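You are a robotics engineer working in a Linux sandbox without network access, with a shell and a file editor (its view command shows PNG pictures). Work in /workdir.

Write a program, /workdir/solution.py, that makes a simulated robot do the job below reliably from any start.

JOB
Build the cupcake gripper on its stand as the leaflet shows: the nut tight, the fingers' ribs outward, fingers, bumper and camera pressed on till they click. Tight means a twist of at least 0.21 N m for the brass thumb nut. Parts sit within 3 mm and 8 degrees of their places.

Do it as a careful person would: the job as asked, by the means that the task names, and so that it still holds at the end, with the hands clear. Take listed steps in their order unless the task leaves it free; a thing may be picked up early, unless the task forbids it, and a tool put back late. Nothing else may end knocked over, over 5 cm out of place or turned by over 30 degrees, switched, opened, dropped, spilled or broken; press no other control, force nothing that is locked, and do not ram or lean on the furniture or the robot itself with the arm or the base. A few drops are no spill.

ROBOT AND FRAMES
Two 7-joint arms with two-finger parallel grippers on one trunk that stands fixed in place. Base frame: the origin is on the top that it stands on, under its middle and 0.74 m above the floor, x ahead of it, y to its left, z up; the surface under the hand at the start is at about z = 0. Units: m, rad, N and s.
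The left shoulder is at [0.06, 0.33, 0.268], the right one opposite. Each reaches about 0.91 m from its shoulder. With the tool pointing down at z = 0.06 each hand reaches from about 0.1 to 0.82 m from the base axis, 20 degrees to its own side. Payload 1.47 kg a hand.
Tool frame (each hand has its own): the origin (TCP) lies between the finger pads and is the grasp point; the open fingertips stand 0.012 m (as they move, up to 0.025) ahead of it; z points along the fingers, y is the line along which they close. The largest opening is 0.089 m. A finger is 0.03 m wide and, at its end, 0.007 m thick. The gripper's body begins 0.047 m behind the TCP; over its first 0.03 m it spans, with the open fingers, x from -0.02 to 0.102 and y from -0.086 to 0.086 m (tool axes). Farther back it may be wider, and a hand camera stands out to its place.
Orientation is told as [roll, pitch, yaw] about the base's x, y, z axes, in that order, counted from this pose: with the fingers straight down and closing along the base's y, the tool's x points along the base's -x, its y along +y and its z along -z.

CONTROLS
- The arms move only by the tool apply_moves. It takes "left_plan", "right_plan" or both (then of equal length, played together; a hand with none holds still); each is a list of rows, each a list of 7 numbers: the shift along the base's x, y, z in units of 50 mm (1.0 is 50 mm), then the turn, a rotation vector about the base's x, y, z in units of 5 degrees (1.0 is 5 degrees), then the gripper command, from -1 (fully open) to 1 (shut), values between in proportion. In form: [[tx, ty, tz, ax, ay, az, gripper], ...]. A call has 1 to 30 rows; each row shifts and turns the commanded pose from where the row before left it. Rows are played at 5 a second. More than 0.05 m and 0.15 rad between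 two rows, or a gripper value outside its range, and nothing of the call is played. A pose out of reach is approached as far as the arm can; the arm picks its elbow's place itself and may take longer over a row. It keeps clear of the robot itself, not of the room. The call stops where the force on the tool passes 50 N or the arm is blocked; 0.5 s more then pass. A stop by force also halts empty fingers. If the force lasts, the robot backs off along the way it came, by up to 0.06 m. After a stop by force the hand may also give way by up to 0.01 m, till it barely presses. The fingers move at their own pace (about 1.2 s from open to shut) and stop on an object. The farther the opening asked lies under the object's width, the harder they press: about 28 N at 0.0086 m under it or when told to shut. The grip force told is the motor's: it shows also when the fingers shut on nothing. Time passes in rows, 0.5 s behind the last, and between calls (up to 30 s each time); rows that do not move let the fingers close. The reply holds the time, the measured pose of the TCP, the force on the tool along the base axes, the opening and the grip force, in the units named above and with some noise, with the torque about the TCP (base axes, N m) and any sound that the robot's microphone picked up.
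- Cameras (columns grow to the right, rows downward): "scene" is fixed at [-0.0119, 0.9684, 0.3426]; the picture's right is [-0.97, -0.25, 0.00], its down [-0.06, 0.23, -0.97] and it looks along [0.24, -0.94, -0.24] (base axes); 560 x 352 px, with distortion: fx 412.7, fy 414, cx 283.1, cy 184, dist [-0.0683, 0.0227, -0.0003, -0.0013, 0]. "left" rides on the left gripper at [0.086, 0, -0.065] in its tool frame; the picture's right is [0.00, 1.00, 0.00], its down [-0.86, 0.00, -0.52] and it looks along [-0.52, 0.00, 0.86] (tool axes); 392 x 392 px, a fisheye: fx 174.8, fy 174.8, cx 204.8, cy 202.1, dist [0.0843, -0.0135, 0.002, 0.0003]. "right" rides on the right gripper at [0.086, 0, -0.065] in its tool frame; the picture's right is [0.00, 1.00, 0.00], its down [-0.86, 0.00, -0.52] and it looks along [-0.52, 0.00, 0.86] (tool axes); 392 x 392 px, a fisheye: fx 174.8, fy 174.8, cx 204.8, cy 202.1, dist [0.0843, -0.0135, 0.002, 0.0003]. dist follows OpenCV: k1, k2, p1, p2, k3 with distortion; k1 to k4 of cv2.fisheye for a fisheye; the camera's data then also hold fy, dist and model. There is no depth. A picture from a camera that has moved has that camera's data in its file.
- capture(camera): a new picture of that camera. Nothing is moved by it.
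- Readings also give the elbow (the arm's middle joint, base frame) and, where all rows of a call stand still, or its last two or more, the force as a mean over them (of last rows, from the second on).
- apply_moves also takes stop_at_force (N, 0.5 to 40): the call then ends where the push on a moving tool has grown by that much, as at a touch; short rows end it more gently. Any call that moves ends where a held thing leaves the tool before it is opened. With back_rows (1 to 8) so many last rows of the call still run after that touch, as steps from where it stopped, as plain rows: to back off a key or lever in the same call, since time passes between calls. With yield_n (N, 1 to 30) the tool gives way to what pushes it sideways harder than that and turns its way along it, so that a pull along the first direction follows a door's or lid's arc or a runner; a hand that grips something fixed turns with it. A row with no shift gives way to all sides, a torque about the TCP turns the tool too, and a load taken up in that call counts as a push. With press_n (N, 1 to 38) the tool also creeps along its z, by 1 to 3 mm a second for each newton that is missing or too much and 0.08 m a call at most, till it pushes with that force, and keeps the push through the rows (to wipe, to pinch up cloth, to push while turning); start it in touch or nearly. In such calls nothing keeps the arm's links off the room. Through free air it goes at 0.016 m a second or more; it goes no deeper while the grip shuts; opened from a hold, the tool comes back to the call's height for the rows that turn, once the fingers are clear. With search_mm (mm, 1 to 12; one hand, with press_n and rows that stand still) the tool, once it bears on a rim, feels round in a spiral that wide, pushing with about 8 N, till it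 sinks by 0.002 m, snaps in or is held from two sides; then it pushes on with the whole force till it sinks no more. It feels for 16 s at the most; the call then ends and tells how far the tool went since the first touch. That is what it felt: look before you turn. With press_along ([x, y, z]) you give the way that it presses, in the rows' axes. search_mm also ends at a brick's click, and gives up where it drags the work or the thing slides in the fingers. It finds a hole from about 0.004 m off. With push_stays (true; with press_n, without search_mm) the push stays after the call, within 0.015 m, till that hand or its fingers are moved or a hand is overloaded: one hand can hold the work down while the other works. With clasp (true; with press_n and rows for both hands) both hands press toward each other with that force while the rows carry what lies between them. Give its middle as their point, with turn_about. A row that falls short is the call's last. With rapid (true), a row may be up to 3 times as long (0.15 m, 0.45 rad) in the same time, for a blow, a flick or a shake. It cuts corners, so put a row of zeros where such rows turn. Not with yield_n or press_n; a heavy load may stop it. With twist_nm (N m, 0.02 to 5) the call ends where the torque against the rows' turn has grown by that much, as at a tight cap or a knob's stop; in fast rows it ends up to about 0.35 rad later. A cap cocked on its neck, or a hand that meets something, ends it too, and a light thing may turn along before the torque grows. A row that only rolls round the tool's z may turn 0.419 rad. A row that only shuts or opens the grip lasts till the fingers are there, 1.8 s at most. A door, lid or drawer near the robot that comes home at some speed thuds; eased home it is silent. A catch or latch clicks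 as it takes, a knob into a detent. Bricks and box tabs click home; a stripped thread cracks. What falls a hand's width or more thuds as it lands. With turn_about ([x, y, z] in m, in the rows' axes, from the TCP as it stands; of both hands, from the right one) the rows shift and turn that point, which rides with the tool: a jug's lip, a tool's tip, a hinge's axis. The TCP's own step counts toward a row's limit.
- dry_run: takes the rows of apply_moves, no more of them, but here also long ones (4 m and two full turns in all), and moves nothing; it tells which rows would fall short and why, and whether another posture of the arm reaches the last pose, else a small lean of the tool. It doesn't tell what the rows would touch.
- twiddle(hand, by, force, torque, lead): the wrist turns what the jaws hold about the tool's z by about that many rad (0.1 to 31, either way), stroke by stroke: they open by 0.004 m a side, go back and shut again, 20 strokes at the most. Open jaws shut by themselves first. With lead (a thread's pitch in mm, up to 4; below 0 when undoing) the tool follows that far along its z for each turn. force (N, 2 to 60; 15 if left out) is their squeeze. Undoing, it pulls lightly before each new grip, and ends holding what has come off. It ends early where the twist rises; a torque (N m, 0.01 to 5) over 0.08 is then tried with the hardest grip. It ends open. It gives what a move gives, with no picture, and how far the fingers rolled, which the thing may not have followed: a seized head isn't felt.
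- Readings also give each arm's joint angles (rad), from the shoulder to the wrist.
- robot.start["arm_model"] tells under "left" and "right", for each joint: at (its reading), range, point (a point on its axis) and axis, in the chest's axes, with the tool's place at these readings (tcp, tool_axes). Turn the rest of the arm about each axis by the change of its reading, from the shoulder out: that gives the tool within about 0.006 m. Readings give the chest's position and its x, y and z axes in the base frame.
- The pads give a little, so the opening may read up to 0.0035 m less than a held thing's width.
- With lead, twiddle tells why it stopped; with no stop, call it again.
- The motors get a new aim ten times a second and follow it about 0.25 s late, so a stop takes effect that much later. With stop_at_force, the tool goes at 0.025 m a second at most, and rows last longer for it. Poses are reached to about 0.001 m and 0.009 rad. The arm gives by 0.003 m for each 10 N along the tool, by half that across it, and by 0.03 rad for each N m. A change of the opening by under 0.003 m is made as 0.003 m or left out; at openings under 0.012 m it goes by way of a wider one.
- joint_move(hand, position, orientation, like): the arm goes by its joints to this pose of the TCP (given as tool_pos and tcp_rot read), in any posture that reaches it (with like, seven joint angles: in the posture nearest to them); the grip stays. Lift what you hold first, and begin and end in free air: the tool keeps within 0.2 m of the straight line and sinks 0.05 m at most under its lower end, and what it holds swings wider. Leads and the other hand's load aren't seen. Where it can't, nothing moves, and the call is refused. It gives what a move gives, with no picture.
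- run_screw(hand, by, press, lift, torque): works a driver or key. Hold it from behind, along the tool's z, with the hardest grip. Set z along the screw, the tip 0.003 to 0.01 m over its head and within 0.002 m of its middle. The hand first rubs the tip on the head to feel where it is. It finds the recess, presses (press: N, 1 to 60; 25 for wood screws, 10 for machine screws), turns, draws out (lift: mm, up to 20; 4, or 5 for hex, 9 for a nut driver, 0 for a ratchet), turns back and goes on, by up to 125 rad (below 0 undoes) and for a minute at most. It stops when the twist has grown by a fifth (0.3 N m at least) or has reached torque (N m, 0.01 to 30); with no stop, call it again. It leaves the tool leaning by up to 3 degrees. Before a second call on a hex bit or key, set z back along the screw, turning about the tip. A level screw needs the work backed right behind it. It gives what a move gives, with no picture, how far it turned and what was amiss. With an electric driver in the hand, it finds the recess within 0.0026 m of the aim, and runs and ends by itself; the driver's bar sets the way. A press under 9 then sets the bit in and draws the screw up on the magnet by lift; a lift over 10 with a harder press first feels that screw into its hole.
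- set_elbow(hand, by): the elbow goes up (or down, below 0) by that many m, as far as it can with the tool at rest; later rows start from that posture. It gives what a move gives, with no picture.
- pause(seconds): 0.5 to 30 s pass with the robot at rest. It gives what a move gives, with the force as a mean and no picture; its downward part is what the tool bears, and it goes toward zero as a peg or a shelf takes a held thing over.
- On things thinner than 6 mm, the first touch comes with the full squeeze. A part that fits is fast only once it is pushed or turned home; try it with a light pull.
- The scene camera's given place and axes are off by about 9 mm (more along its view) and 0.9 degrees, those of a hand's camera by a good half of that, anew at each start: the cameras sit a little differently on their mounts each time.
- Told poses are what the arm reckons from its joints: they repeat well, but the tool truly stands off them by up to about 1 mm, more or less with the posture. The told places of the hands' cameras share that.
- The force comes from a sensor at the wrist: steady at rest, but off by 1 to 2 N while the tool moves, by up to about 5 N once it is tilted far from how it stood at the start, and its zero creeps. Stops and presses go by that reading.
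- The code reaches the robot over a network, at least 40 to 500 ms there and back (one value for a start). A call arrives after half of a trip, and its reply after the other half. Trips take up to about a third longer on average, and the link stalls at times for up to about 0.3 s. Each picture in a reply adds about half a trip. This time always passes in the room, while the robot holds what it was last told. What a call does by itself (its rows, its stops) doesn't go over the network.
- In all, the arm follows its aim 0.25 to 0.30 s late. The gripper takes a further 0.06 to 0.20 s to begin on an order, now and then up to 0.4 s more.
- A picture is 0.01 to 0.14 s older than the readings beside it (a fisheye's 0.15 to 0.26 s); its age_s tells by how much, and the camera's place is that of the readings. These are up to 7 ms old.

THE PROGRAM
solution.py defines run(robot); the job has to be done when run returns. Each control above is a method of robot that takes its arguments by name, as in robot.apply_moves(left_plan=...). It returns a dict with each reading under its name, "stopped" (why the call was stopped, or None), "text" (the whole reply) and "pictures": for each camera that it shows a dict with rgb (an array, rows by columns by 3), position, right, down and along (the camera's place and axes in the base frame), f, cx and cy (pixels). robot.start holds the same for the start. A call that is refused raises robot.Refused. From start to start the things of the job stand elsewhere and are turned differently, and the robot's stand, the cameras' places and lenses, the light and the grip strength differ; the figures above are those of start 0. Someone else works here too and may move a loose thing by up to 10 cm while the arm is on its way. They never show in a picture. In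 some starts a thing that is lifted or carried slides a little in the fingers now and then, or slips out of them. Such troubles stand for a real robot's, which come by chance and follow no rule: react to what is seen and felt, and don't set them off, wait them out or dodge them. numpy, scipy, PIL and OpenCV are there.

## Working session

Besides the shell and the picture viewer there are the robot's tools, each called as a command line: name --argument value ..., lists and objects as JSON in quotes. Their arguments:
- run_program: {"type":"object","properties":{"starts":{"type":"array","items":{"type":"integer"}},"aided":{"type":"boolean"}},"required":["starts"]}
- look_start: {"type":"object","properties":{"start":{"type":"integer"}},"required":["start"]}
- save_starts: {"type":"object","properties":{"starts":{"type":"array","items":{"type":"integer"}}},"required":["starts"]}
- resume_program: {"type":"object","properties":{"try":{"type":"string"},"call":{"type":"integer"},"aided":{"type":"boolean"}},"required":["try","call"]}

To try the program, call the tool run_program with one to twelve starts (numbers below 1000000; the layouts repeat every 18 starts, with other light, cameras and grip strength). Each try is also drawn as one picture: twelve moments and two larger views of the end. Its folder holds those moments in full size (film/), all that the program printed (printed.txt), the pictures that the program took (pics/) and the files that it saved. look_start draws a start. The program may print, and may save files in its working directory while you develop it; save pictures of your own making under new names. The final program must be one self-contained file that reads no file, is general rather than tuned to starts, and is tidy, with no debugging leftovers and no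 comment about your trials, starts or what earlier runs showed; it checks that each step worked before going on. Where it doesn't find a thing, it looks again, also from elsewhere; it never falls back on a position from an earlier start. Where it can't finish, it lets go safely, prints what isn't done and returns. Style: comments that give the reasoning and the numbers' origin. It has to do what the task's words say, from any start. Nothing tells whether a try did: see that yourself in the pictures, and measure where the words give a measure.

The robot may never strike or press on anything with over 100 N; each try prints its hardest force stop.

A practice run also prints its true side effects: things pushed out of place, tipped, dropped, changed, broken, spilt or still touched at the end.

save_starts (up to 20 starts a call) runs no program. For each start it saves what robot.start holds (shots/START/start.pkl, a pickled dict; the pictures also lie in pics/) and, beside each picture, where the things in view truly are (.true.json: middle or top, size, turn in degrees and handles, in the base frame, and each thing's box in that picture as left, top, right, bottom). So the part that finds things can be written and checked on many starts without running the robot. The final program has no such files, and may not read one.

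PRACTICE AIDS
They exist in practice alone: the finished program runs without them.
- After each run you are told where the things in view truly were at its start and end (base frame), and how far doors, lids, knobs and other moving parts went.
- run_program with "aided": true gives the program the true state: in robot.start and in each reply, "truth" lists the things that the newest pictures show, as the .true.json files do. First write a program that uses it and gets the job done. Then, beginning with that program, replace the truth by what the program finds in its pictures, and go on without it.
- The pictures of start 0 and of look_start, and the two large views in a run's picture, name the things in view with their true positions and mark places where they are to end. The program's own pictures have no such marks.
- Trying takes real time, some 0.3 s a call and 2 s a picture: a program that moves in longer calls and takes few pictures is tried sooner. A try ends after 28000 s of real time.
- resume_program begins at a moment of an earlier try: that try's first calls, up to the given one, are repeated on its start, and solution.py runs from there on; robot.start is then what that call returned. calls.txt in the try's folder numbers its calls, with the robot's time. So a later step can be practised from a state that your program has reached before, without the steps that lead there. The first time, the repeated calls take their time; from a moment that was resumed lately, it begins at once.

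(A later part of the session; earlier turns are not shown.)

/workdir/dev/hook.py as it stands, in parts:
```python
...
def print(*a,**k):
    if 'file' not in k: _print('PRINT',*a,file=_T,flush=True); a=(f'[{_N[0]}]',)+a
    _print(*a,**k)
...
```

```bash
cd /workdir; cat src/25_kinds.py src/35_fit.py; cat src/20_shapes.py
```

```text
class Pinch:
    """A way to take a part: the line that the jaws close along, a point on it between the
    pads, the width, and the half sizes of the patch of the part that the pads may bear on."""

    def __init__(self, axis, point, width, patch, reads=None, worth=1.0, wedged=False, shut=0):
        self.axis, self.point, self.width = unit(axis), np.array(point) * MM, width * MM
        self.reads = (reads or width) * MM      # the opening that is told while it is held
        self.worth, self.wedged, self.shut = worth, wedged, shut * MM       # shut: the opening to ask for
        across = unit(np.cross(self.axis, EZ)) if abs(self.axis[2]) < 0.9 else EX
        grid = np.array(list(itertools.product(np.linspace(-1, 1, 9), repeat=2))) * patch * MM
        self.patch = grid @ np.array([across, np.cross(across, self.axis)])


def round_pinches(height, width, half_length, reads=None):
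    """Across a round part, every 15 degrees."""
    return [Pinch(turn(a * EZ) @ EY, (0, 0, height), width, (0.5, half_length), reads)
            for a in np.arange(0, 180, 15) * DEG]


class Kind:
    """A kind of part. Its rests are the frames in which it can lie on a level top, the
    upright one first; `laid_out` are directions of it that may point down when it is laid out."""

    def __init__(self, name, count, shape, paints, period, laid_out, pinches):
        self.name, self.count, self.shape, self.paints = name, count, shape, paints
        self.period, self.pinches = period, pinches      # it looks the same turned by period; 0: round
        self.skin = shape.skin(5 * MM)
        weights = [p.hull.volume for p in shape.pieces]
        self.mass_centre = np.average([p.middle for p in shape.pieces], axis=0, weights=weights)
        self.rests = self.stable_frames()
        self.usual = [self.rest_of(frame(levelling(down))) for down in laid_out]

    def stable_frames(self):
        """A face of the hull is a rest where any tilt of up to 15 degrees lifts the centre of mass."""
        arms, downs = self.shape.corners - self.mass_centre, [-EZ]
        reversible = len({p.paint for p in self.shape.pieces}) == 1 and self.name != 'bumper'
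        too_flat = self.shape.corners[:, 2].max() < self.shape.radius / 2       # to stay on its edge
        tilts = np.array([turn(by * DEG * turn(a * EZ) @ EX) @ -EZ
                          for a in np.arange(0, 360, 10) * DEG for by in (0.5, 15)])
        for down in ConvexHull(arms).equations[:, :3]:
            if self.period == 0:
                down = np.array([np.hypot(down[0], down[1]), 0, down[2]])
                steady = abs(down[2]) < 0.01 or abs(down[2]) > 0.99
            else:
                steady = (arms @ (tilts @ levelling(down)).T).max(0).min() > (arms @ down).max()
            if steady and not too_flat and not (reversible and down[2] > 0.9) \
                    and max(down @ d for d in downs) < 0.98:
                downs.append(down)
        rots = [levelling(d) for d in downs]
        return [frame(r, (0, 0, -(self.shape.corners @ r[2]).min())) for r in rots]

    def rest_of(self, pose):
        downs = np.array([r[2, :3] for r in self.rests])
        if self.period == 0:
            return int(np.argmin(abs(downs[:, 2] - pose[2, 2])))
        return int(np.argmax(downs @ pose[2, :3]))

    def twin(self, pose, old):
        """Of the poses that look the same as one, the nearest to an older one."""
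        angle = rotation_between(pose, old) @ pose[:3, 2]
        return pose @ flat(0, 0, angle - (wrap(angle, self.period) if self.period else 0))

    def lying(self, rest, spot, yaw, level=0.0):
        """Its frame in a rest, with its middle over a spot."""
        pose = flat(0, 0, yaw, level) @ self.rests[rest]
        return shifted(pose, [*(spot[:2] - carried(pose, self.shape.middle)[0, :2]), 0])


KINDS = {k.name: k for k in (
    # Across a diagonal the pads wedge into the corners between the hub's arms and centre it.
    Kind('hub', 1, HUB, ['orange'], 90 * DEG, [-EZ],
         [Pinch((s, 1, 0), (0, 0, 7.5), 78, (15, 7.5), wedged=True) for s in (1, -1)]
         + [Pinch(turn(a * EZ) @ EY, turn(a * EZ) @ (46, 0, 7.5), 34, (15, 7.5), worth=0.6)
            for a in np.arange(4) * 90 * DEG]),
    Kind('mount', 4, MOUNT, ['white'], 360 * DEG, [-EZ],
         [Pinch(EY, (0, 0, 21), 23.5, (13, 8)), Pinch(EX, (0, 0, 34), 12, (4, 3.5), worth=0.4),
          Pinch(EX, (-2.75, 0, 18.5), 50.5, (4, 4), worth=0.5), Pinch(EZ, (0, 0, 19), 38, (6, 4), worth=0.6)]),
    Kind('disc', 1, DISC, ['red'], 0, [-EZ], round_pinches(4.5, 56, 4.5)),
    Kind('nut', 1, NUT, ['brass'], 0, [-EZ],
         round_pinches(11, 29.2, 5) + [Pinch(EZ, (0, 0, 8), 16, (7, 7), worth=0.7)]),
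    Kind('bumper', 1, BUMPER, ['green'], 0, [-EZ],
         round_pinches(8.5, 32, 8.5) + [Pinch(EZ, (0, 0, 8.5), 17, (10, 10), worth=0.7)]),
    # The fingers' rubber gives by 6 mm in the grip. Lengthwise a finger bends, so the jaws stop short.
    Kind('finger', 4, FINGER, ['blue', 'cool'], 360 * DEG, [EY, -EY],
         [Pinch(EY, (-3, 0, 42), 20, (8, 18), reads=14), Pinch(EX, (0, 0, 7), 24, (12, 6), reads=18),
          Pinch((1, 0, 0.12), (-3, 0, 34), 18, (10, 12), reads=12.5, worth=0.5),
          Pinch(EZ, (-8, 0, 38.5), 77.5, (4, 10), reads=66, worth=0.1, shut=64)]),
    Kind('camera', 1, CAMERA, ['black', 'grey'], 0, [EX],
         round_pinches(18.5, 24, 18) + [Pinch(EZ, (0, 0, 21.5), 43, (6, 6), worth=0.5)]))}


class Part(Thing):
    """A part of the job, as far as it is known."""

    def __init__(self, kind, pose, seen_from):
        super().__init__(kind.shape, pose)
        self.kind, self.seen_from = kind, seen_from      # how far off the camera was
        self.fitted = False
        self.handled = False        # then it may lie in any rest
        self.misses = 0             # how often a grip at it has failed
        self.slides = 0             # how often it was seen to have slid in the jaws
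        self.sights = []            # the best near picture of it where it lies, if there is one

    def apart(self, pose):
        """How far a corner of it would move at most, if it took another pose."""
        return np.linalg.norm(carried(self.pose, self.shape.corners) - carried(pose, self.shape.corners), axis=1).max()


# --------------------------------------------------------------------------
# Finding a shape's pose: draw it, and move it till it covers its paint in the pictures
# --------------------------------------------------------------------------

class Sight:
    """One picture's evidence for some paints around a place. Pixels don't count where another
    thing could hide the shape (it reaches above `level`) or be taken for it."""

    def __init__(self, view, centre, half, paints, others, level=0.0, size=None):
        pixel = np.linalg.norm(centre - view.eye) / view.data['f']
        self.patch = Patch(view, centre, half, size or int(np.clip(2.4 * half / pixel, 48, 128)))
        self.paints, self.softness = paints, 0.9 * pixel / self.patch.step
        self.evidence = np.dstack([self.patch.evidence(p) for p in paints])
        free = self.patch.shown & ~self.patch.cover(view.own, 2 * MM + 2 * pixel)

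        def disturbs(paint):
            alike = 'grey' if paint in GREYS else paint
            return lambda piece, top: top > level + 3 * MM or shows_as(piece.paint, alike)
        self.free = np.dstack([free & ~self.patch.cover(others, 0.5 * MM + 1.5 * pixel, disturbs(p))
                               for p in paints]).astype(np.float32)
        self.weight = self.free
        if 'white' in paints and level == 0:
            # A white face in shade looks just like a shadow on the table, so dark pixels hardly count.
            light = self.patch.rgb.mean(-1, keepdims=True)
            self.weight = self.free * (1 - 0.85 * ramp(light / (np.median(light) + 1e-3), 0.9, 0.7) * (1 - self.evidence))

    def drawn(self, shape, pose):
        return blurred(self.patch.draw(shape, pose, self.paints), self.softness)

    def misfit(self, shape, pose):
        return self.weight * (self.drawn(shape, pose) - self.evidence)

    def agreement(self, shape, pose, strict=False):
        """How well the shape covers its paint (1 at best), and which share of it can be seen.
        If strict, dark pixels don't get the benefit of the doubt."""
        drawn, weight = self.drawn(shape, pose), self.free if strict else self.weight
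        near = weight * (blurred(drawn.max(-1), 3 * MM / self.patch.step) > 0.05)[..., None]
        both = (near * drawn * self.evidence).sum()
        return (2 * both / ((near * (drawn ** 2 + self.evidence ** 2)).sum() + 1e-6),
                (weight * drawn).sum() / (drawn.sum() + 1e-6))

    def best_shift(self, shape, pose):
        """The pose moved over the table to where it covers most paint, and what it gains."""
        reach = self.patch.size // 4
        gain = np.pad(self.weight * (2 * self.evidence - 1), ((reach, reach), (reach, reach), (0, 0)))
        scores = cv2.matchTemplate(gain, self.patch.draw(shape, pose, self.paints), cv2.TM_CCORR)
        row, col = np.unravel_index(scores.argmax(), scores.shape)
        middle, eye = carried(pose, shape.middle), self.patch.view.eye
        ray = self.patch.points(*(self.patch.spots(middle)[0] + (col - reach, row - reach))) - eye
        return shifted(pose, eye + ray * (middle[0, 2] - eye[2]) / ray[2] - middle[0]), scores.max()


ON_TABLE = np.eye(6)[[0, 1, 5]]     # freedoms as (shift, turn): along x and y, about z


def refine(sights, shape, pose, freedoms=ON_TABLE):
    """Gauss-Newton steps on the misfit, first widely blurred. Gives the pose and its cost."""
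    step = 0.7 * max(s.patch.step for s in sights)
    scaled = freedoms * step * np.repeat([1, 1.5 / shape.radius], 3)

    def moved(start, amounts):
        twist, middle = amounts @ scaled, carried(start, shape.middle)[0]
        return frame(turn(twist[3:]), middle + twist[:3]) @ shifted(start, -middle)

    def misfit(at, blur):
        return np.concatenate([blurred(s.misfit(shape, at), blur).ravel() for s in sights])

    for blur in (2.5, 0.7):
        error = misfit(pose, blur)
        for _ in range(8):
            slopes = np.array([misfit(moved(pose, a), blur) - misfit(moved(pose, -a), blur)
                               for a in np.eye(len(scaled))]) / 2
            normal = slopes @ slopes.T
            amounts = -np.linalg.solve(normal + (0.003 * normal.max() + 1e-6) * np.eye(len(scaled)), slopes @ error)
            trial = moved(pose, amounts.clip(-5, 5))
            trial_error = misfit(trial, blur)
            if trial_error @ trial_error >= error @ error:
                break
            pose, error = trial, trial_error
            if abs(amounts).max() < 0.08:
                break
    return pose, float(error @ error)


def freedoms_of(kind, pose):
    return ON_TABLE[:2] if kind.period == 0 and abs(pose[2, 2]) > 0.9 else ON_TABLE


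def identify(sights, kind, spot, rests, level=0.0):
    """The best pose of a part near a spot, over the given rests and all turns, and its cost."""
    trials = []
    for rest in rests:
        on_end = abs(kind.rests[rest][2, 2]) > 0.9
        period = kind.period if on_end and kind.period < 6 else 360 * DEG
        for yaw in np.arange(0, max(period, 0.01), 15 * DEG):
            pose, gain = sights[0].best_shift(kind.shape, kind.lying(rest, spot, yaw, level))
            trials.append((-gain, rest, yaw, pose))
    chosen = []
    for _, rest, yaw, pose in sorted(trials, key=lambda t: t[0]):
        rivals = [y for r, y, _ in chosen if r == rest]
        if len(rivals) < (3 if len(rests) < 3 else 2) and all(abs(wrap(yaw - y)) > 50 * DEG for y in rivals):
            chosen.append((rest, yaw, pose))
    return min((refine(sights, kind.shape, pose, freedoms_of(kind, pose)) for _, _, pose in chosen),
               key=lambda result: result[1])


# --------------------------------------------------------------------------
# The things. Sizes are in mm, measured on the parts, the stand and the robot.
# Each part's frame has its origin under its middle, z up as it sits when built.
# --------------------------------------------------------------------------

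HOLE_PITCH = 152 / 12 * MM  # the stand's 152 mm plate has 12 x 12 holes
PLATE_TOP = 12 * MM
SLOT_RADIUS = 45 * MM       # of the hub's four slots, and so of mounts and fingers
PEG_RADIUS = 80 * MM        # of the camera's peg

# The stand's x axis runs along its bracket, over a corner of the plate.
BRACKET = box((0, 92), (-12.5, 12.5), (34, 40), 'metal')
STAND = Shape(slab([(107.8, 0), (0, 107.8), (-107.8, 0), (0, -107.8)], (0, 12), 2, 'metal'),
              rod(35, (12, 20), 'metal'), rod(25, (20, 50), 'metal'), rod(32, (50, 66), 'metal'),
              rod(11.3, (66, 80), 'metal', sides=4), rod(4, (80, 122), 'metal', sides=8),
              BRACKET, rod(4, (40, 50), 'metal', at=(80, 0), sides=8))
BOARD = Shape(box((-112, 112), (-33, 33), (0, 15), 'wood'))
# The leaflet is a card that leans back over its foot; its x axis points from its front to its back.
LEAFLET = Shape(slab([(0, 0), (193, 0), (145, 265), (138, 265)], (-210, 210), 1, 'white'))
# Behind the leaflet the table ends; a higher bench with tools on it follows (same frame).
BENCH = Shape(box((250, 1000), (-1200, 1200), (0, 120), 'wood'), box((520, 1000), (-1200, 1200), (120, 400), 'wood'))

HUB = Shape(box((-62.5, 62.5), (-17, 17), (0, 15), 'orange'),
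            box((-17, 17), (-62.5, 62.5), (0, 15), 'orange'),
            rod(40.5, (0, 15), 'orange', sides=4))
MOUNT = Shape(box((-9, 9), (-6, 6), (0, 13), 'white'),             # peg for the hub's slot
              box((-13, 13), (-11.75, 11.75), (13, 29), 'white'),  # body
              box((-28, -13), (-6, 6), (13, 19), 'white'),         # tongue, under the disc
              box((-6, 6), (-4, 4), (29, 38), 'white'),            # peg for the finger
              box((13, 22.5), (-3, 3), (18, 24), 'brass'))         # hose fitting
DISC = Shape(rod(28, (0, 9), 'red', sides=32))
NUT = Shape(rod(9, (0, 6), 'brass'), rod(14.6, (6, 16), 'brass'))
BUMPER = Shape(rod(16, (0, 17), 'green'))
CAMERA = Shape(rod(12, (0, 37), 'black'), rod(8.5, (37, 43), 'metal', sides=12),
               rod(6, (42.8, 43), 'black', sides=12))       # body, lens ring, glass
# A finger bends toward -x; these are (z, smooth side, tips of the ribs).
FINGER_PROFILE = [(11, -12, 10.5), (45, -12, 3.7), (60, -13.8, -0.5), (77, -17.3, -5.8)]
FINGER = Shape(box((-12, 12), (-12, 12), (0, 11), 'black'),
               *[slab([(a[1], a[0]), (a[2], a[0]), (b[1], b[0]), (b[2], b[0])], (-10, 10), 1, 'blue')
                 for a, b in zip(FINGER_PROFILE, FINGER_PROFILE[1:])])

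# The robot's camera mast between the arms, and an arm's foot and column.
MAST = Shape(rod(52, (0, 45), 'black', sides=12), box((-40, 40), (-35, 35), (45, 80), 'black'),
             box((-105, 70), (-32, 32), (75, 115), 'black'),
             slab([(-12, 110), (38, 110), (-155, 830), (-205, 830)], (-22, 22), 1, 'black'),
             box((-260, -60), (-90, 90), (760, 950), 'black'))
COLUMN = Shape(rod(63, (0, 10), 'white', sides=16), rod(47, (10, 330), 'white', sides=16),
               box((-95, -40), (-15, 15), (15, 50), 'white'))

# The gripper in its tool frame, and one jaw with its links, counted from the pad's tip.
OPEN = 0.0887
CAMERA_AT = np.array([86, 0, -65]) * MM
PAD_HALF_WIDTH, PAD_LENGTH = 15 * MM, 37 * MM
PALM = Shape(Piece([(x * sx, y * sy, z) for x, y, z in ((24, 49, -49), (35, 49, -135), (37, 38, -160))
                    for sx in (-1, 1) for sy in (-1, 1)], 'white'),
             box((-58, -30), (-16, 16), (-119, -83), 'black'),
             slab([(73, -78), (101, -63), (113, -85), (86, -100)], (-18, 18), 1, 'black'),
             slab([(36, -128), (36, -117), (80, -88), (86, -98)], (-12, 12), 1, 'black'))
BARE_PALM = Shape(PALM.pieces[0])        # without the camera
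JAW = Shape(slab([(0, 0), (7, 0), (11, -37), (0, -37)], (-15, 15), 0, 'black'),
            Piece([(s * x, y, z) for x, y, z in ((15, 0, -37), (15, 14, -37), (15, 22, -50), (15, 0, -54),
                                                 (8, 46, -74), (8, 42, -84)) for s in (-1, 1)], 'black'))


def tip_ahead(opening):
    """How far the fingertips stand ahead of the TCP: they swing on 55 mm links."""
    return np.sqrt(0.055 ** 2 - (opening / 2 - 0.0089) ** 2) - 0.030


def jaw_frames(opening):
    return [frame(np.diag([side, side, 1.0]), (0, side * opening / 2, tip_ahead(opening)))
            for side in (1, -1)]


def gripper_things(tool, opening, palm=PALM):
    return [Thing(palm, tool)] + [Thing(JAW, tool @ jaw) for jaw in jaw_frames(opening)]
```

```bash
cd /workdir; cat src/60_plan.py; cat dev/rep.py; ls runs/037_start112/pics | wc -l; head -c 2500 runs/037_start112/calls.txt; wc runs/037_start112/calls.txt
```

```text
# --------------------------------------------------------------------------
# Planning one move of a part: where to take it, with which hand, and where to put it
# --------------------------------------------------------------------------

class Step:
    """One step of the leaflet. `pinches` are the kind's pinches for it, `tips` the heights on
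    the part where the fingertips may end. Above the table: `rim` is where the part's underside
    meets what it goes onto, `depth` where the hand takes it, `seat` where it ends."""

    def __init__(self, kind, pinches, tips, rim, depth, seat, press, clicks=False, lean=0):
        self.kind, self.pinches = KINDS[kind], KINDS[kind].pinches[pinches]
        self.tips, self.rim, self.depth, self.seat = (np.array(v) * MM for v in (tips, rim, depth, seat))
        self.press, self.clicks, self.lean = press, clicks, lean * DEG


# The disc is let go on the stud, since the mounts are in the jaws' way below that. The nut
# slides down to where the thread takes. Clicks take 20 to 25 N; a loose fit only needs feeling for.
# For the camera the hand leans outward, which keeps it 10 mm off the fingers.
STEPS = [Step('hub', slice(2), (2, 4), 122, 66, 66, 8),
         Step('mount', slice(1), (16, 17.5, 19), 81, 68, 68, 10),
         Step('disc', slice(12), (3, 4.5), 122, 96.5, 87, 8),
         Step('nut', slice(12), (4, 6), 122, 103, 103, 8),
         Step('bumper', slice(12), (3, 6), 122, 114, 114, 20, clicks=True),
         Step('finger', slice(1), (30,), 106, 97, 97, 25, clicks=True),
         Step('camera', slice(12), (16, 20), 50, 40, 40, 25, clicks=True, lean=16)]

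LEAST_GAP = 1.4 * MM        # for the pads: parts and stand are known to about 1 mm
HOVER = 0.06                # the way back from a grip; from there the camera sees the part whole
DANGLE = 0.075              # a part is brought in this high: a finger that swings down in the jaws hangs by 0.06
MOST_LEAN = 66 * DEG        # of the tool from straight down


def grip_frame(pinch, approach, side, along=0.0, depth=0.0):
    """The tool in the part's frame, the pads' tips `depth` past the pinch's point."""
    closing = side * pinch.axis
    across = np.cross(closing, approach)
    return frame(np.column_stack([across, closing, approach]),
                 pinch.point + along * across + (depth - tip_ahead(pinch.reads)) * approach)


def fitting_grips(step):
    """The grips from above by which a part is put in its place, as (pinch, frames, worths)."""
    for pinch, side in itertools.product(step.pinches, (1, -1)):
        approach = turn(-side * step.lean * pinch.axis) @ -EZ
        frames = [grip_frame(pinch, approach, side, depth=pinch.point[2] - tips) for tips in step.tips]
        yield pinch, np.array(frames), 1 - 0.1 * np.arange(len(frames))


def turning_angle(pinch, rest, new_rest):
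    """By how much a part turns about the jaws' line from one rest to the other, or None if it can't."""
    up, new_up = rest[2, :3], new_rest[2, :3]
    if abs(up @ pinch.axis) > 0.35 or abs((up - new_up) @ pinch.axis) > 0.35:
        return None
    angle = np.arctan2(np.cross(up, new_up) @ pinch.axis, up @ new_up - (up @ pinch.axis) * (new_up @ pinch.axis))
    return angle if abs(angle) < 2 * MOST_LEAN - 20 * DEG else None


def moves_to_upright(kind):
    """For each rest, how often the part has to be turned over till it is upright."""
    links = [[any(turning_angle(p, a, b) is not None for p in kind.pinches) for b in kind.rests] for a in kind.rests]
    return dijkstra(np.array(links, float), indices=0)


def rough_pinches(part):
    """Level pinches round the whole of a part, the narrow ways preferred. It may turn as the jaws
    shut, down to its thinnest 10 mm, so these only serve to fetch it out of a bad spot."""
    pinches, centre = [], part.kind.mass_centre
    for angle in np.arange(0, 180, 15) * DEG:
        axis = part.pose[:3, :3].T @ turn(angle * EZ) @ EX
        span = (part.shape.corners - centre) @ axis / MM
        if np.ptp(span) < 60:       # not a finger lengthwise: it would bend
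            pinches.append(Pinch(axis, centre / MM + (span.min() + span.max()) / 2 * axis, np.ptp(span), (5, 5),
                                 reads=10, worth=1 - np.ptp(span) / 100))
    return pinches


def moving_grips(part, pinches, new_rest):
    """Grips by which a part can be set down in a rest, the least leaning first."""
    kind, found = part.kind, []
    rest = frame(part.pose[:3, :3], (0, 0, part.pose[2, 3]))
    offsets = np.array(list(itertools.product(np.arange(-12, 13, 2), np.arange(-3, 20)))) * MM
    for pinch in pinches:
        angle = turning_angle(pinch, rest, kind.rests[new_rest])
        if angle is None:
            continue
        down = -unit(rest[2, :3] - (rest[2, :3] @ pinch.axis) * pinch.axis)
        for lean in angle / 2 + np.array([0, 10, -10, 20, -20, 35, -35, 45, -45, 55, -55, 65, -65]) * DEG:
            worst = max(abs(lean), abs(lean - angle))
            if worst < (DEG if pinch.wedged else MOST_LEAN):
                found += [(worst / 1.5 - pinch.worth, len(found) + n, pinch, turn(lean * pinch.axis) @ down, side)
                          for n, side in enumerate((1, -1))]
    for _, _, pinch, approach, side in sorted(found, key=lambda f: f[:2]):
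        base = grip_frame(pinch, approach, side)
        across, ahead = (pinch.patch @ base[:3, [0, 2]]).T[:, None] - offsets.T[..., None]
        covered = ((abs(across) < PAD_HALF_WIDTH) & (ahead < 0) & (ahead > -PAD_LENGTH)).mean(1)
        worths = covered - 15 * abs(offsets[:, 0]) - 3 * offsets[:, 1]
        frames = np.tile(base, (len(offsets), 1, 1))
        frames[:, :3, 3] += offsets @ base[:3, [0, 2]].T
        good = (covered > 0.3) & ((offsets[:, 0] == 0) | (not pinch.wedged))
        points, radii = hand_points(pinch.reads)
        for lying in (rest, kind.rests[new_rest]):      # the hand has to stay above the table in both
            lowest = (points @ (lying[2, :3] @ base[:3, :3]) - radii).min()
            good &= frames[:, :, 3] @ lying[2] + lowest > LEAST_GAP + 0.3 * MM
        best = np.nonzero(good)[0][np.argsort(-worths[good])][:60]
        if len(best):
            yield pinch, frames[best], worths[best]


def has_failed(failed, hand, tool):
    return any(h == hand and np.linalg.norm(pose[:3, 3] - tool[:3, 3]) < 0.015
               and np.linalg.norm(rotation_between(pose, tool)) < 8 * DEG for h, pose in failed)


class Reach:
    """One visit of a hand, to take a part or to leave it: the tool's poses on the way in and
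    on the way out, the postures at their far ends, and how wide the jaws stand while empty."""

    def __init__(self, hand, way_in, way_out, opening, first, last, cost):
        self.hand, self.way_in, self.way_out, self.opening = hand, way_in, way_out, opening
        self.first, self.last, self.cost = first, last, cost
        self.is_open = None         # whether there are ways to it and from it, once that is known

    @property
    def tool(self):
        return self.way_in[-1]


class Move:
    """A part's move: its grip, the two visits, where it ends, and whether that is its place."""

    def __init__(self, pinch, grip, take, leave, goal, final):
        self.pinch, self.grip, self.take, self.leave, self.goal, self.final = pinch, grip, take, leave, goal, final


class Planner:
    """Plans for one part among the things as they now stand."""

    def __init__(self, arms, parked, things, stand, spots, failed):
        self.arms, self.parked, self.things, self.stand = arms, parked, things, stand
        self.spots, self.failed = spots, failed      # free places on the table; (hand, pose) that failed
        self.seat_visits = {}

    def room(self, hand, opening, extra=(), load=None):
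        return Room(self.arms[hand], self.things + list(extra), opening, load, self.parked[hand])

    def visit(self, hand, way_in, way_out, opening, gap):
        """The best posture in which an arm gets along both ways, as a Reach, or None."""
        arm, tool = self.arms[hand], way_in[-1]
        if has_failed(self.failed, hand, tool) or has_failed(self.failed, hand, way_in[0]):
            return None
        q = arm.postures(tool)
        if not len(q):
            return None
        inward, good_in = arm.follow(q, through(way_in[::-1], 0.015))
        outward, good_out = arm.follow(q, through(way_out, 0.015))
        room, best = self.room(hand, opening), None
        for index in np.nonzero(good_in & good_out)[0][:8]:
            trail = np.vstack([inward[:, index], outward[:, index]])
            body = room.body_gaps(trail).min()
            cost = arm.strain(trail).max() + 60 * max(0, 0.015 - body) + 200 * max(0, 5 * MM - gap)
            if body > 0 and (best is None or cost < best.cost):
                best = Reach(hand, way_in, way_out, opening, inward[-1, index], outward[-1, index], cost)
                if body > 0.015:
                    break
        return best

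    def takes(self, part, pinch, frames, worths, hands=HANDS):
        """For the best of these grips that has room: (grip, visit) for each hand that reaches it."""
        tools, best = part.pose @ frames, None
        shut = self.room(HANDS[0], pinch.reads).hand_gaps(tools)
        tools, frames, worths, shut = (v[shut > LEAST_GAP] for v in (tools, frames, worths, shut))
        for spare in (20, 12, 7) if len(tools) else ():
            opening = min(OPEN, pinch.width + spare * MM)
            empty = self.room(HANDS[0], opening, [part])
            gap = np.minimum(shut, empty.hand_gaps(tools))
            # The table is known better than anything else, so other things get more room.
            beside = gaps(carried(tools, empty.points), empty.radii, self.things, 6 * MM, table=False)
            scores = np.where(gap > LEAST_GAP, worths + 60 * gap.clip(max=4 * MM) + 25 * beside + spare / 200, -np.inf)
            if scores.max() > (best[0] if best else -np.inf):
                best = scores.max(), scores.argmax(), opening, empty, beside[scores.argmax()]
        if best is None:
            return []
        _, index, opening, empty, gap = best
        tool, grip = tools[index], frames[index]
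        back = -tool[:3, 2]
        outward = unit((part.middle - self.stand.pose[:3, 3]) * (1, 1, 0))
        ways_in = [[shifted(tool, HOVER * back), tool], [shifted(tool, HOVER * EZ), tool],
                   [shifted(tool, HOVER * EZ + 0.04 * outward), shifted(tool, 0.04 * outward), tool]]
        way_in = next((w for w in ways_in if empty.hand_gaps(through(w, 5 * MM)).min() > LEAST_GAP), None)
        # A part may touch its neighbour as it lies, or lie partly under the bracket.
        loaded = self.room(HANDS[0], pinch.reads, load=carried(inverse(grip), part.kind.skin))
        least = min(loaded.hand_gaps(tool[None])[0], 0) - 0.7 * MM
        aside = 3 * MM * EZ + 0.03 * outward
        ways_out = [[tool, shifted(tool, HOVER * EZ)], [tool, shifted(tool, aside), shifted(tool, aside + HOVER * EZ)],
                    [tool, shifted(tool, HOVER * unit(back + EZ))], [tool, shifted(tool, 3 * MM * EZ), shifted(tool, HOVER * back)]]
        way_out = next((w for w in ways_out if loaded.hand_gaps(through(w, 4 * MM)).min() > least), None)
        if way_in is None or way_out is None:
            return []
        visits = [self.visit(hand, way_in, way_out, opening, gap) for hand in hands]
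        return sorted(((grip, v) for v in visits if v), key=lambda pair: pair[1].cost)

    def leaves(self, hand, kind, pinch, grip, goal, rise):
        """The visit that brings a part down to a goal from `rise` above and backs off, or None."""
        tool = goal @ grip
        way_in = [shifted(tool, rise * EZ), tool]
        way_out = [tool, shifted(tool, -max(rise, HOVER) * tool[:3, 2])]
        gap = self.room(hand, pinch.reads).hand_gaps(through(way_in)).min()
        for spare in (16, 10, 6) if gap > LEAST_GAP else ():
            opening = min(OPEN, pinch.width + spare * MM)
            free = self.room(hand, opening, [Thing(kind.shape, goal)]).hand_gaps(through(way_out)).min()
            if free > LEAST_GAP:
                return self.visit(hand, way_in, way_out, opening, min(gap, free))
        return None

    def is_open(self, visit, part, pinch, grip, taking):
        """Whether the arm gets to a visit from the high posture, and back there."""
        if visit.is_open is None:
            high = np.array([0, *HIGH_POSTURE, visit.first[6]])
            empty = self.room(visit.hand, visit.opening, [part])
            loaded = self.room(visit.hand, pinch.reads, load=carried(inverse(grip), part.kind.skin))
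            before, after = (empty, loaded) if taking else (loaded, empty)
            visit.is_open = before.route(visit.first, high) is not None and after.route(visit.last, high) is not None
        return visit.is_open

    def fitting(self, part, step, seats, first_only=False):
        """The best move of an upright part straight to one of the seats, or None."""
        moves, rise = [], step.rim - step.depth + 0.04
        for pinch, frames, worths in fitting_grips(step):
            for grip, take in self.takes(part, pinch, frames, worths):
                for seat in seats:
                    goal = shifted(seat, (step.depth - step.seat) * EZ)
                    key = (take.hand, *np.round(goal @ grip, 3).ravel())
                    if key not in self.seat_visits:
                        self.seat_visits[key] = self.leaves(take.hand, part.kind, pinch, grip, goal, rise)
                    if self.seat_visits[key]:
                        moves.append(Move(pinch, grip, take, self.seat_visits[key], goal, True))
            if moves and first_only:
                return moves[0]
        moves.sort(key=lambda m: m.take.cost + 2 * m.leave.cost + 0.2 * np.linalg.norm(m.take.last - m.leave.first))
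        return next((m for m in moves if self.is_open(m.take, part, m.pinch, m.grip, True)
                     and self.is_open(m.leave, Part(part.kind, m.goal, 0), m.pinch, m.grip, False)), None)

    def better_rests(self, part):
        counts = moves_to_upright(part.kind)
        return [r for r in np.argsort(counts) if counts[r] < counts[part.kind.rest_of(part.pose)]]

    def gets_on(self, part, step, seats):
        """Whether a part that lay so could then be fitted, or at least turned toward upright."""
        if part.kind.rest_of(part.pose) == 0:
            return self.fitting(part, step, seats, first_only=True) is not None
        return any(self.takes(part, *grips) for rest in self.better_rests(part)
                   for grips in itertools.islice(moving_grips(part, part.kind.pinches, rest), 8))

    def places(self, hand, kind, pinch, grip, rest, posture):
        """Ways to set a held part down in a rest, as (visit, goal): up to four for each free
        spot, those that strain the arm last."""
        loaded, strained = self.room(hand, pinch.reads, load=carried(inverse(grip), kind.skin)), []

        def usable(ways):
            return (way for way in ways if self.is_open(way[0], Part(kind, way[1], 0), pinch, grip, False))
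        for spot in self.spots:
            goals = [kind.lying(rest, spot, yaw) for yaw in np.arange(0, 360, 30) * DEG]
            clear = gaps(carried(np.array(goals) @ grip, loaded.points), loaded.radii, self.things, table=False)
            ways = [(self.leaves(hand, kind, pinch, grip, goal, DANGLE), goal) for goal, gap in zip(goals, clear) if gap > 0.012]
            ways = sorted((way for way in ways if way[0]),
                          key=lambda way: way[0].cost + 0.3 * np.linalg.norm(posture - way[0].first))[:4]
            strained += [way for way in ways if way[0].cost > 2.5]
            yield from usable(way for way in ways if way[0].cost <= 2.5)
        yield from usable(sorted(strained, key=lambda way: way[0].cost))

    def setting_down(self, part, pinches, rest, step, seats):
        """A move to a free place on the table, in a given rest, from where the job gets on."""
        takes = ((pinch, grip, take) for pinch, frames, worths in moving_grips(part, pinches, rest)
                 for grip, take in self.takes(part, pinch, frames, worths) if self.is_open(take, part, pinch, grip, True))
        for pinch, grip, take in itertools.islice(takes, 16):
            for leave, goal in self.places(take.hand, part.kind, pinch, grip, rest, take.last):
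                if self.gets_on(Part(part.kind, goal, 0), step, seats):
                    return Move(pinch, grip, take, leave, goal, False)
        return None

    def next_move(self, part, step, seats):
        """Fit the part if that can be done now; else turn it toward upright; else move it into the open."""
        rest = part.kind.rest_of(part.pose)
        move = self.fitting(part, step, seats) if rest == 0 else None
        for new_rest in self.better_rests(part) + [rest]:
            move = move or self.setting_down(part, part.kind.pinches, new_rest, step, seats)
        return move

    def rough_move(self, part, step, seats):
        return self.setting_down(part, rough_pinches(part), part.kind.rest_of(part.pose), step, seats)
exec(open('/workdir/dev/load.py').read())
import time
_h=open('/workdir/dev/hook.py').read(); exec(_h[_h.index('def _restore'):_h.index('def _after')]); exec(_h[_h.index('def _ps'):_h.index('def _saw')])
def loadrun(r): return pickle.load(open(glob.glob(f'/workdir/runs/{r}*')[0]+'/dev.pkl','rb'))
class Fake:
    class Refused(Exception): pass
    def __init__(s,st): s.start={**st['reading'],**st['start']}
def job_at(st):
    j=Job(Fake(st)); _restore(j,st); return j
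def entry(D,n): return min(D['log'],key=lambda e:abs(e['n']-n))
def replay(e):
    j=job_at(e['state']); j.robot.capture=lambda camera:{'pictures':{camera:e['pic']}}
    return j,j.view(e['hand'])
def panel(s,things,N=300,gain=1.0):
    z=max(1,round(N/s.patch.size)); a=cv2.resize(overlay(s.patch,things,zoom=z+1,gain=gain),(N,N),interpolation=cv2.INTER_AREA)
    e=np.zeros((s.patch.size,)*2+(3,)); e[...,1]=s.evidence[...,0]; e[...,2]=s.evidence[...,-1] if len(s.paints)>1 else 0; e[...,0]=0.6*(1-s.weight[...,0])
    return [a,cv2.resize((e*255).astype('u1'),(N,N),interpolation=cv2.INTER_NEAREST)]
def lab(im,t):
    im=np.ascontiguousarray(im); cv2.putText(im,t,(3,14),0,0.45,(255,255,255),1); return im
def truth_parts(e,name=None):
    return [Part(*truepose(t),0) for t in e['truth'] or [] if any(n in t['name'] for n in KINDS) and 'leaf' not in t['name'] and (name is None or truepose(t)[0].name==name)]
182
1 2.7 s joint_move
2 5.2 s joint_move
3 7.3 s joint_move
4 9.5 s joint_move
5 9.8 s capture
6 12.1 s joint_move
7 14.2 s joint_move
8 14.5 s capture
9 16.9 s joint_move
10 17.3 s capture
11 20.0 s joint_move
12 20.4 s capture
13 22.9 s joint_move
14 23.2 s capture
15 25.7 s joint_move
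16 26.1 s capture
17 28.8 s joint_move
18 30.7 s joint_move
19 32.8 s joint_move
20 35.3 s joint_move
21 37.0 s joint_move
22 40.0 s joint_move
23 41.9 s joint_move
24 44.7 s joint_move
25 47.4 s joint_move
26 47.7 s capture
27 50.7 s joint_move
28 51.2 s capture
29 53.6 s joint_move
30 54.0 s capture
31 56.9 s joint_move
32 57.2 s capture
33 59.6 s joint_move
34 60.0 s capture
35 62.5 s joint_move
36 62.8 s capture
37 74.3 s joint_move
38 74.7 s capture
39 78.2 s joint_move
40 78.6 s capture
41 82.2 s joint_move
42 82.5 s capture
43 86.7 s apply_moves
44 88.0 s apply_moves
45 89.3 s apply_moves
46 91.2 s apply_moves
47 93.7 s apply_moves
48 95.5 s apply_moves
49 96.9 s joint_move
50 98.9 s joint_move
51 101.2 s apply_moves
52 101.5 s capture
53 108.2 s apply_moves
54 110.2 s apply_moves
55 112.7 s apply_moves
56 113.0 s capture
57 118.3 s joint_move
58 119.6 s joint_move
59 121.9 s apply_moves
60 122.2 s capture
61 126.4 s apply_moves
62 128.3 s apply_moves
63 129.6 s apply_moves
64 131.5 s apply_moves
65 133.4 s apply_moves
66 135.8 s joint_move
67 136.1 s capture
68 141.5 s apply_moves
69 143.7 s apply_moves
70 145.6 s apply_moves
71 147.7 s apply_moves
72 148.1 s capture
73 150.8 s joint_move
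74 152.3 s apply_moves
75 152.8 s capture
76 156.9 s apply_moves
77 159.1 s apply_moves
78 161.2 s apply_moves
79 163.0 s apply_moves
80 164.6 s joint_move
81 166.7 s joint_move
82 169.0 s apply_moves
83 169.3 s capture
84 172.5 s apply_moves
85 174.4 s apply_moves
86 176.3 s apply_moves
87 176.6 s capture
88 180.0 s joint_move
89 182.8 s joint_move
90 184.7 s joint_move
91 186.7 s joint_move
92 189.4 s joint_move
93 192.7 s joint_move
94 195.9 s joint_move
95 198.8 s joint_move
96 201.6 s joint_move
97 203.2 s joint_move
98 205.9 s apply_moves
99 206.3 s capture
100 210.2 s apply_moves
101 211.6 s apply_moves
102 213.5 s apply_moves
103 214.8 s apply_moves
104 216.9 s apply_moves
105 218.8 s apply_moves
106 220.6 s joint_move
107 222.5 s joint_move
108 222.9 s capture
109 227.0 s apply_moves
110 229.4 s apply_moves
111 231.3 s apply_moves
112 233.4 s apply_moves
113 233.7 s capture
114 238.2 s joint_move
115 240.2 s apply_moves
116 240.6 s capture
117 244.8 s apply_moves
118 246.9 s  475  1900 10633 runs/037_start112/calls.txt
```

```bash
cd /workdir; ls runs/037_start112/pics | head -200 | tr '\n' ' '; echo; sed -n 112,140p runs/037_start112/calls.txt | tr '\n' ';'; cat dev/hook.py; cat dev/load.py
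```

```text
000_left.json 000_left.png 000_right.json 000_right.png 000_scene.json 000_scene.png 006_left.json 006_left.png 010_left.json 010_left.png 012_left.json 012_left.png 015_left.json 015_left.png 018_left.json 018_left.png 020_left.json 020_left.png 034_right.json 034_right.png 036_right.json 036_right.png 039_right.json 039_right.png 041_right.json 041_right.png 044_right.json 044_right.png 046_right.json 046_right.png 049_right.json 049_right.png 051_right.json 051_right.png 054_right.json 054_right.png 067_right.json 067_right.png 072_right.json 072_right.png 077_right.json 077_right.png 086_right.json 086_right.png 092_right.json 092_right.png 096_right.json 096_right.png 106_right.json 106_right.png 110_right.json 110_right.png 125_left.json 125_left.png 135_left.json 135_left.png 141_left.json 141_left.png 145_left.json 145_left.png 156_left.json 156_left.png 160_left.json 160_left.png 165_left.json 165_left.png 177_left.json 177_left.png 184_left.json 184_left.png 197_right.json 197_right.png 207_right.json 207_right.png 217_left.json 217_left.png 229_right.json 229_right.png 235_right.json 235_right.png 240_right.json 240_right.png 245_left.json 245_left.png 254_right.json 254_right.png 258_right.json 258_right.png 266_left.json 266_left.png 270_left.json 270_left.png 282_right.json 282_right.png 287_right.json 287_right.png 290_right.json 290_right.png 295_right.json 295_right.png 298_left.json 298_left.png 302_right.json 302_right.png 306_left.json 306_left.png 310_left.json 310_left.png 316_right.json 316_right.png 322_left.json 322_left.png 326_left.json 326_left.png 332_left.json 332_left.png 338_right.json 338_right.png 341_right.json 341_right.png 344_right.json 344_right.png 350_left.json 350_left.png 358_right.json 358_right.png 360_right.json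 360_right.png 365_left.json 365_left.png 369_right.json 369_right.png 374_left.json 374_left.png 378_right.json 378_right.png 388_left.json 388_left.png 397_right.json 397_right.png 402_right.json 402_right.png 405_right.json 405_right.png 410_right.json 410_right.png 422_left.json 422_left.png 429_right.json 429_right.png 433_right.json 433_right.png 438_right.json 438_right.png 444_left.json 444_left.png 449_right.json 449_right.png 455_right.json 455_right.png 469_left.json 469_left.png 474_right.json 474_right.png 477_right.json 477_right.png 481_right.json 481_right.png 491_left.json 491_left.png 495_left.json 495_left.png 499_left.json 499_left.png 507_left.json 507_left.png 518_left.json 518_left.png 526_right.json 526_right.png 529_right.json 529_right.png 
112 233.4 s apply_moves;113 233.7 s capture;114 238.2 s joint_move;115 240.2 s apply_moves;116 240.6 s capture;117 244.8 s apply_moves;118 246.9 s apply_moves;119 249.0 s apply_moves;120 250.9 s apply_moves;121 252.7 s joint_move;122 255.1 s joint_move;123 258.2 s apply_moves;124 259.4 s apply_moves;125 260.7 s apply_moves;126 261.1 s capture;127 264.2 s apply_moves;128 266.0 s apply_moves;129 267.9 s apply_moves;130 268.3 s capture;131 273.6 s joint_move;132 275.0 s joint_move;133 276.5 s apply_moves;134 276.9 s capture;135 281.1 s apply_moves;136 282.4 s apply_moves;137 283.6 s apply_moves;138 285.7 s apply_moves;139 287.0 s apply_moves;140 289.0 s apply_moves;def _pi(k,p): return k.pinches.index(p) if p in k.pinches else -1


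# ======== development hook ========
import pickle, time, traceback, json, os
_T=open('trace.txt','w'); _LOG=[]; _N=[0]; _STATES={}; _J=[None]; _T0=time.process_time()
def _tr(*a):
    print(*a,file=_T,flush=True)
class _Wrap:
    def __init__(s,r): s._r=r; s.start=r.start; s.Refused=r.Refused; s.truth=r.start.get('truth')
    def __getattr__(s,name):
        f=getattr(s._r,name)
        def g(**k):
            _N[0]+=1
            try: r=f(**k)
            except s.Refused as e:
                _N[0]-=1; _tr(_N[0],name,'REFUSED',e,k.get('hand'),np.round(k.get('position',0),3),np.round(k.get('like',0),2)); raise
            if name=='capture':
                s.truth=r.get('truth'); _tr(_N[0],'capture',k['camera']); return r
            h=k.get('hand') or ('left' if 'left_plan' in k else 'right')
            o={a:b for a,b in k.items() if 'plan' not in a and a not in('hand','position','orientation','like')}
            if h+'_plan' in k:
                P=np.array(k[h+'_plan']); o['n']=len(P); o['d']=(P[:,:3].sum(0)*50).round(1).tolist(); o['g']=round(float(P[0,6]),2)
            if 'like' in k: o['dq']=round(float(abs(np.array(k['like'])-r[h+'_joint angles']).max()),2); o['q']=np.round(r[h+'_joint angles'],1).tolist()
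            ex=[l.replace('the force on the tool changed by as much as was asked','FORCE').split('; the commanded')[0][:150] for l in r['text'].split('\n') if not l.startswith(('left_','right_','chest','time_s')) and 'joints allow' not in l]
            if h+'_tool_pos' in r:
                _tr(_N[0],name[:5],h[0],' '.join(f'{a[:6]}={b}' for a,b in o.items()),'p',(np.array(r[h+'_tool_pos'])*1000).round(1).tolist(),'r',np.degrees(r[h+'_tcp_rot']).round(1).tolist(),'F',r[h+'_contact_force'],'Tz',r[h+'_ft_torque'][2],'w',round(r[h+'_width']*1000,1),r[h+'_grasp_force'],*ex)
            else: _tr(_N[0],name,ex)
            return r
        return g
def _state(j):
    s=j.scene; b=j.body
    return pickle.loads(pickle.dumps(dict(stand=s.stand and s.stand.pose,leaflet=s.leaflet and s.leaflet.pose,board=s.board and s.board.pose,seen=s.seen,bare=s.bare,
        parts=[(p.kind.name,{k:v for k,v in vars(p).items() if k not in('kind','shape','sights')}) for p in s.parts],
        held=j.held and (j.held[0],j.held[1].kind.name,_pi(j.held[1].kind,j.held[2]),j.held[3]),
        body={k:v for k,v in vars(b).items() if k not in('robot','arms','reading')},reading={k:v for k,v in b.reading.items() if k not in('pictures',)},
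        job={k:v for k,v in vars(j).items() if k not in('robot','body','scene','held','last_visit')},start={k:j.robot.start[k] for k in('arm_model','chest position','chest axes')})))
def _restore(j,st):
    s=j.scene
    s.stand,s.leaflet,s.board=[None if st[k] is None else Thing(S,st[k]) for k,S in(('stand',STAND),('leaflet',LEAFLET),('board',BOARD))]
    s.board_votes=5*(s.board is not None)
    s.seen,s.bare=st['seen'].copy(),st['bare'].copy(); s.parts=[]
    for n,d in st['parts']:
        p=Part(KINDS[n],d['pose'],0); vars(p).update(d); s.parts.append(p)
    vars(j.body).update(st['body']); j.body.reading=st['reading']; vars(j).update(st['job'])
    h=st['held']; j.held=h and (h[0],Part(KINDS[h[1]],np.eye(4),0),KINDS[h[1]].pinches[h[2]],h[3])
def _after(cls,name,fn):
    old=getattr(cls,name)
    def new(self,*a,**k):
        r=old(self,*a,**k); fn(self,r,*a,**k); return r
    setattr(cls,name,new)
def _before(cls,name,fn):
    old=getattr(cls,name)
    def new(self,*a,**k):
        fn(self,*a,**k); return old(self,*a,**k)
    setattr(cls,name,new)
def _ps(p): return f"{p.kind.name}@{(p.middle*1000).round(1).tolist()} y{yaw_of(p.pose)/DEG:.0f} r{p.kind.rest_of(p.pose)} d{p.seen_from:.2f}"
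def _err(p,truth):
    T=[t for t in truth or [] if t['name'].endswith(p.kind.name) or (p.kind.name in('hub','disc','nut') and p.kind.name in t['name'])]
    if not T: return ''
    t=min(T,key=lambda t:np.linalg.norm(t['centre']-p.middle))
    return f" truth{((t['centre']-p.middle)*1000).round(1).tolist()} yaw{t['yaw']} tilt{t['tilt']}"
def _saw(b,v,hand,picture=None):
    j=_J[0]; _LOG.append(dict(n=_N[0],hand=hand,pic=v.data,state=_state(j),truth=j.robot.truth))
_after(Body,'view',_saw)
def _held_err(j,v,hand):
    if j.held:
        h,p,_,g=j.held; q=Part(p.kind,j.body.tool(h)@inverse(g),0); _tr('    HELD',_ps(q),'tilt%.0f'%(np.arccos(q.pose[2,2].clip(-1,1))/DEG),_err(q,j.robot.truth))
_after(Body,'view',lambda b,v,hand,picture=None:_held_err(_J[0],v,hand))
_old_update=Scene.update
def _update(s,v,*a):
    was={p:p.pose for p in s.parts}; t=time.process_time(); _old_update(s,v,*a); truth=_J[0].robot.truth
    for p in was:
        if p not in s.parts: _tr('    - lost',_ps(p))
    for p in s.parts:
        if p not in was: _tr('    + new',_ps(p),_err(p,truth))
        elif was[p] is not p.pose and (p.seen_from<0.2 or np.linalg.norm(p.pose-was[p])>0.3): _tr('    ~',_ps(p),'by %.1f'%(1000*np.linalg.norm(carried(p.pose,p.shape.corners)-carried(was[p],p.shape.corners),axis=1).max()),_err(p,truth))
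    if time.process_time()-t>4: _tr('    update %.1fs'%(time.process_time()-t))
Scene.update=_update
def _chosen(j,r,step):
    p,m=r; lean=np.arccos(-m.take.tool[2,2].clip(-1,1))/DEG
    _tr(f"CHOSE {_ps(p)} {m.take.hand} pinch{_pi(p.kind,m.pinch)} lean{lean:.0f} open{m.take.opening*1000:.0f} cost{m.take.cost:.1f}/{m.leave.cost:.1f} final={m.final} goal{(m.goal[:3,3]*1000).round(1).tolist()} cpu{time.process_time()-_T0:.0f}")
_after(Job,'choose',_chosen)
def _mark(j,step):
    _STATES[_N[0]]=_state(j); _tr('STATE',_N[0],step.kind.name)
_before(Job,'choose',_mark)
_after(Job,'find_stand',lambda j,r:_tr('STAND',(j.scene.stand.pose[:2,3]*1000).round(1),round(yaw_of(j.scene.stand.pose)/DEG,1),'bias',(j.body.bias['left']*1000).round(1),'corr',[(c[:3,3]*1000).round(1).tolist() for c in j.body.correction.values()],'leaflet',j.scene.leaflet and j.scene.leaflet.pose[:2,3].round(3),'board',j.scene.board and j.scene.board.pose[:2,3].round(3)))
_after(Scene,'shows_fitted',lambda s,r,part,view:_tr('INSPECT',r,_ps(part),np.round(np.array(s.sight(view,part.kind,part.middle,part,level=part.pose[2,3]+0.012).agreement(part.shape,part.pose),float),2),_err(part,_J[0].robot.truth),'hub',_ps(s.of_kind(KINDS['hub'],True)[0]),_err(s.of_kind(KINDS['hub'],True)[0],_J[0].robot.truth)))
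_print=print
def print(*a,**k):
    if 'file' not in k: _print('PRINT',*a,file=_T,flush=True); a=(f'[{_N[0]}]',)+a
    _print(*a,**k)
_old_init=Job.__init__
def _init(j,robot):
    st=None
    if RESUME:
        st=pickle.load(open(f'/workdir/runs/{RESUME[0]}/dev.pkl','rb'))['states'][RESUME[1]]; robot.start.update(st['start']); _N[0]=RESUME[1]
    _old_init(j,robot); _J[0]=j
    if st: _restore(j,st)
Job.__init__=_init
if RESUME: Job.survey=lambda j:None
if STOP:
    def _stop(j,step):
        if step.kind.name==STOP: raise GiveUp('dev stop')
    _before(Job,'fit',_stop)
_run=run
def run(robot):
    try: _run(_Wrap(robot))
    except Exception: print(traceback.format_exc()[-1500:])
    finally:
        print('calls',_N[0],'pics',len(_LOG),'cpu %.0f'%(time.process_time()-_T0)); pickle.dump(dict(log=_LOG,states=_STATES,end=_state(_J[0])),open('dev.pkl','wb'))
import glob,sys,pickle,json
sys.path.insert(0,'/workdir/dev')
for f in sorted(glob.glob(__import__('os').environ.get('SRC','/workdir/src')+'/[0-9]*.py')): exec(compile(open(f).read(),f,'exec'))
from view import grid,wr
def overlay(patch,things,col=(255,255,0),zoom=1,gain=1.0):
    im=cv2.resize(np.clip(patch.rgb*gain,0,255).astype('u1'),None,fx=zoom,fy=zoom,interpolation=cv2.INTER_CUBIC)
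    for t in things:
        for p in t.shape.pieces:
            P=carried(t.pose,p.corners); S=(patch.spots(P)+0.5)*zoom-0.5
            if len(S)<len(P): continue
            S=np.round(S.clip(-5000,5000)*16).astype(int); h=p.hull; eye=(patch.view.eye-t.pose[:3,3])@t.pose[:3,:3]
            front=h.equations[:,:3]@eye+h.equations[:,3]>0
            for i,s in enumerate(h.simplices):
                for k,j in enumerate(h.neighbors[i]):
                    c=h.equations[i,:3]@h.equations[j,:3]
                    if front[i] and (not front[j] or c<0.8):
                        a,b=np.delete(s,k); cv2.line(im,tuple(S[a].tolist()),tuple(S[b].tolist()),col,1,cv2.LINE_AA,4)
    return im
def toolpose(r,h): return frame(Rotation.from_euler('xyz',r[h+'_tcp_rot']).as_matrix()@np.diag([-1.,1,-1]),r[h+'_tool_pos'])
def truepose(t):
    k=[k for n,k in KINDS.items() if t['name'].endswith(n) or (n=='hub' and 'hub' in t['name'])][0]; c=np.array(t['centre']); a=t['yaw']*DEG
    if k.name=='finger' and t['tilt']>45:
        A=np.array([np.cos(a),np.sin(a),0]); B=np.cross(EZ,A); R=np.c_[A,EZ,-B]; return k,frame(R,c+0.0025*A+0.039*B+[0,0,0.001])
    if k.name=='camera' and t['tilt']>45:
        A=np.array([np.cos(a),np.sin(a),0]); return k,frame(np.c_[-EZ,np.cross(EZ,A),A],c-0.0215*A)
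    P=flat(c[0],c[1],a,t['foot_top_z'][0])
    if k.name=='mount': P=P@frame(pos=(0.003,0,0))
    if k.name=='finger': P=P@frame(pos=(0.0025,0,0))
    return k,P
```

```bash
cd /workdir; cat > tmp/sheet.py <<'E'
import sys,glob,json,cv2,numpy as np
exec(open('/workdir/dev/load.py').read())
run,x,y=sys.argv[1],float(sys.argv[2]),float(sys.argv[3]); lo,hi=int(sys.argv[4]),int(sys.argv[5])
ims=[]
for f in sorted(glob.glob(f'/workdir/runs/{run}/pics/*.png')):
    n=int(f.split('/')[-1][:3])
    if not lo<=n<=hi or 'scene' in f: continue
    d=json.load(open(f[:-4]+'.json')); im=cv2.imread(f)[...,::-1]
    R=np.c_[d['right'],d['down'],d['along']]; p=R.T@(np.array([x,y,0.03])-d['position'])
    if p[2]<0.05: continue
    dist=np.linalg.norm(p)
    if dist>0.4: continue
    K=np.array([[d['f'],0,d['cx']],[0,d.get('fy',d['f']),d['cy']],[0,0,1]])
    u,v=cv2.fisheye.projectPoints(p[None,None],np.zeros(3),np.zeros(3),K,np.array(d['dist'])[:4])[0][0,0]
    if not(0<u<392 and 0<v<392): continue
    h=int(0.1/dist*175); c=cv2.getRectSubPix(np.ascontiguousarray(im),(2*h,2*h),(float(u),float(v))); c=cv2.resize(c,(300,300),interpolation=cv2.INTER_CUBIC)
    cv2.putText(c,f'{n} d{dist:.2f}',(3,14),0,0.5,(255,255,0),1); ims.append(c)
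print(len(ims))
ims=ims[:16]; ims+=[ims[0]*0]*(-len(ims)%4)
cv2.imwrite('/workdir/tmp/sheet.png',np.vstack([np.hstack(ims[i:i+4]) for i in range(0,len(ims),4)])[...,::-1])
E
python3 tmp/sheet.py 037_start112 0.242 0.109 100 600
```

```text
18
```

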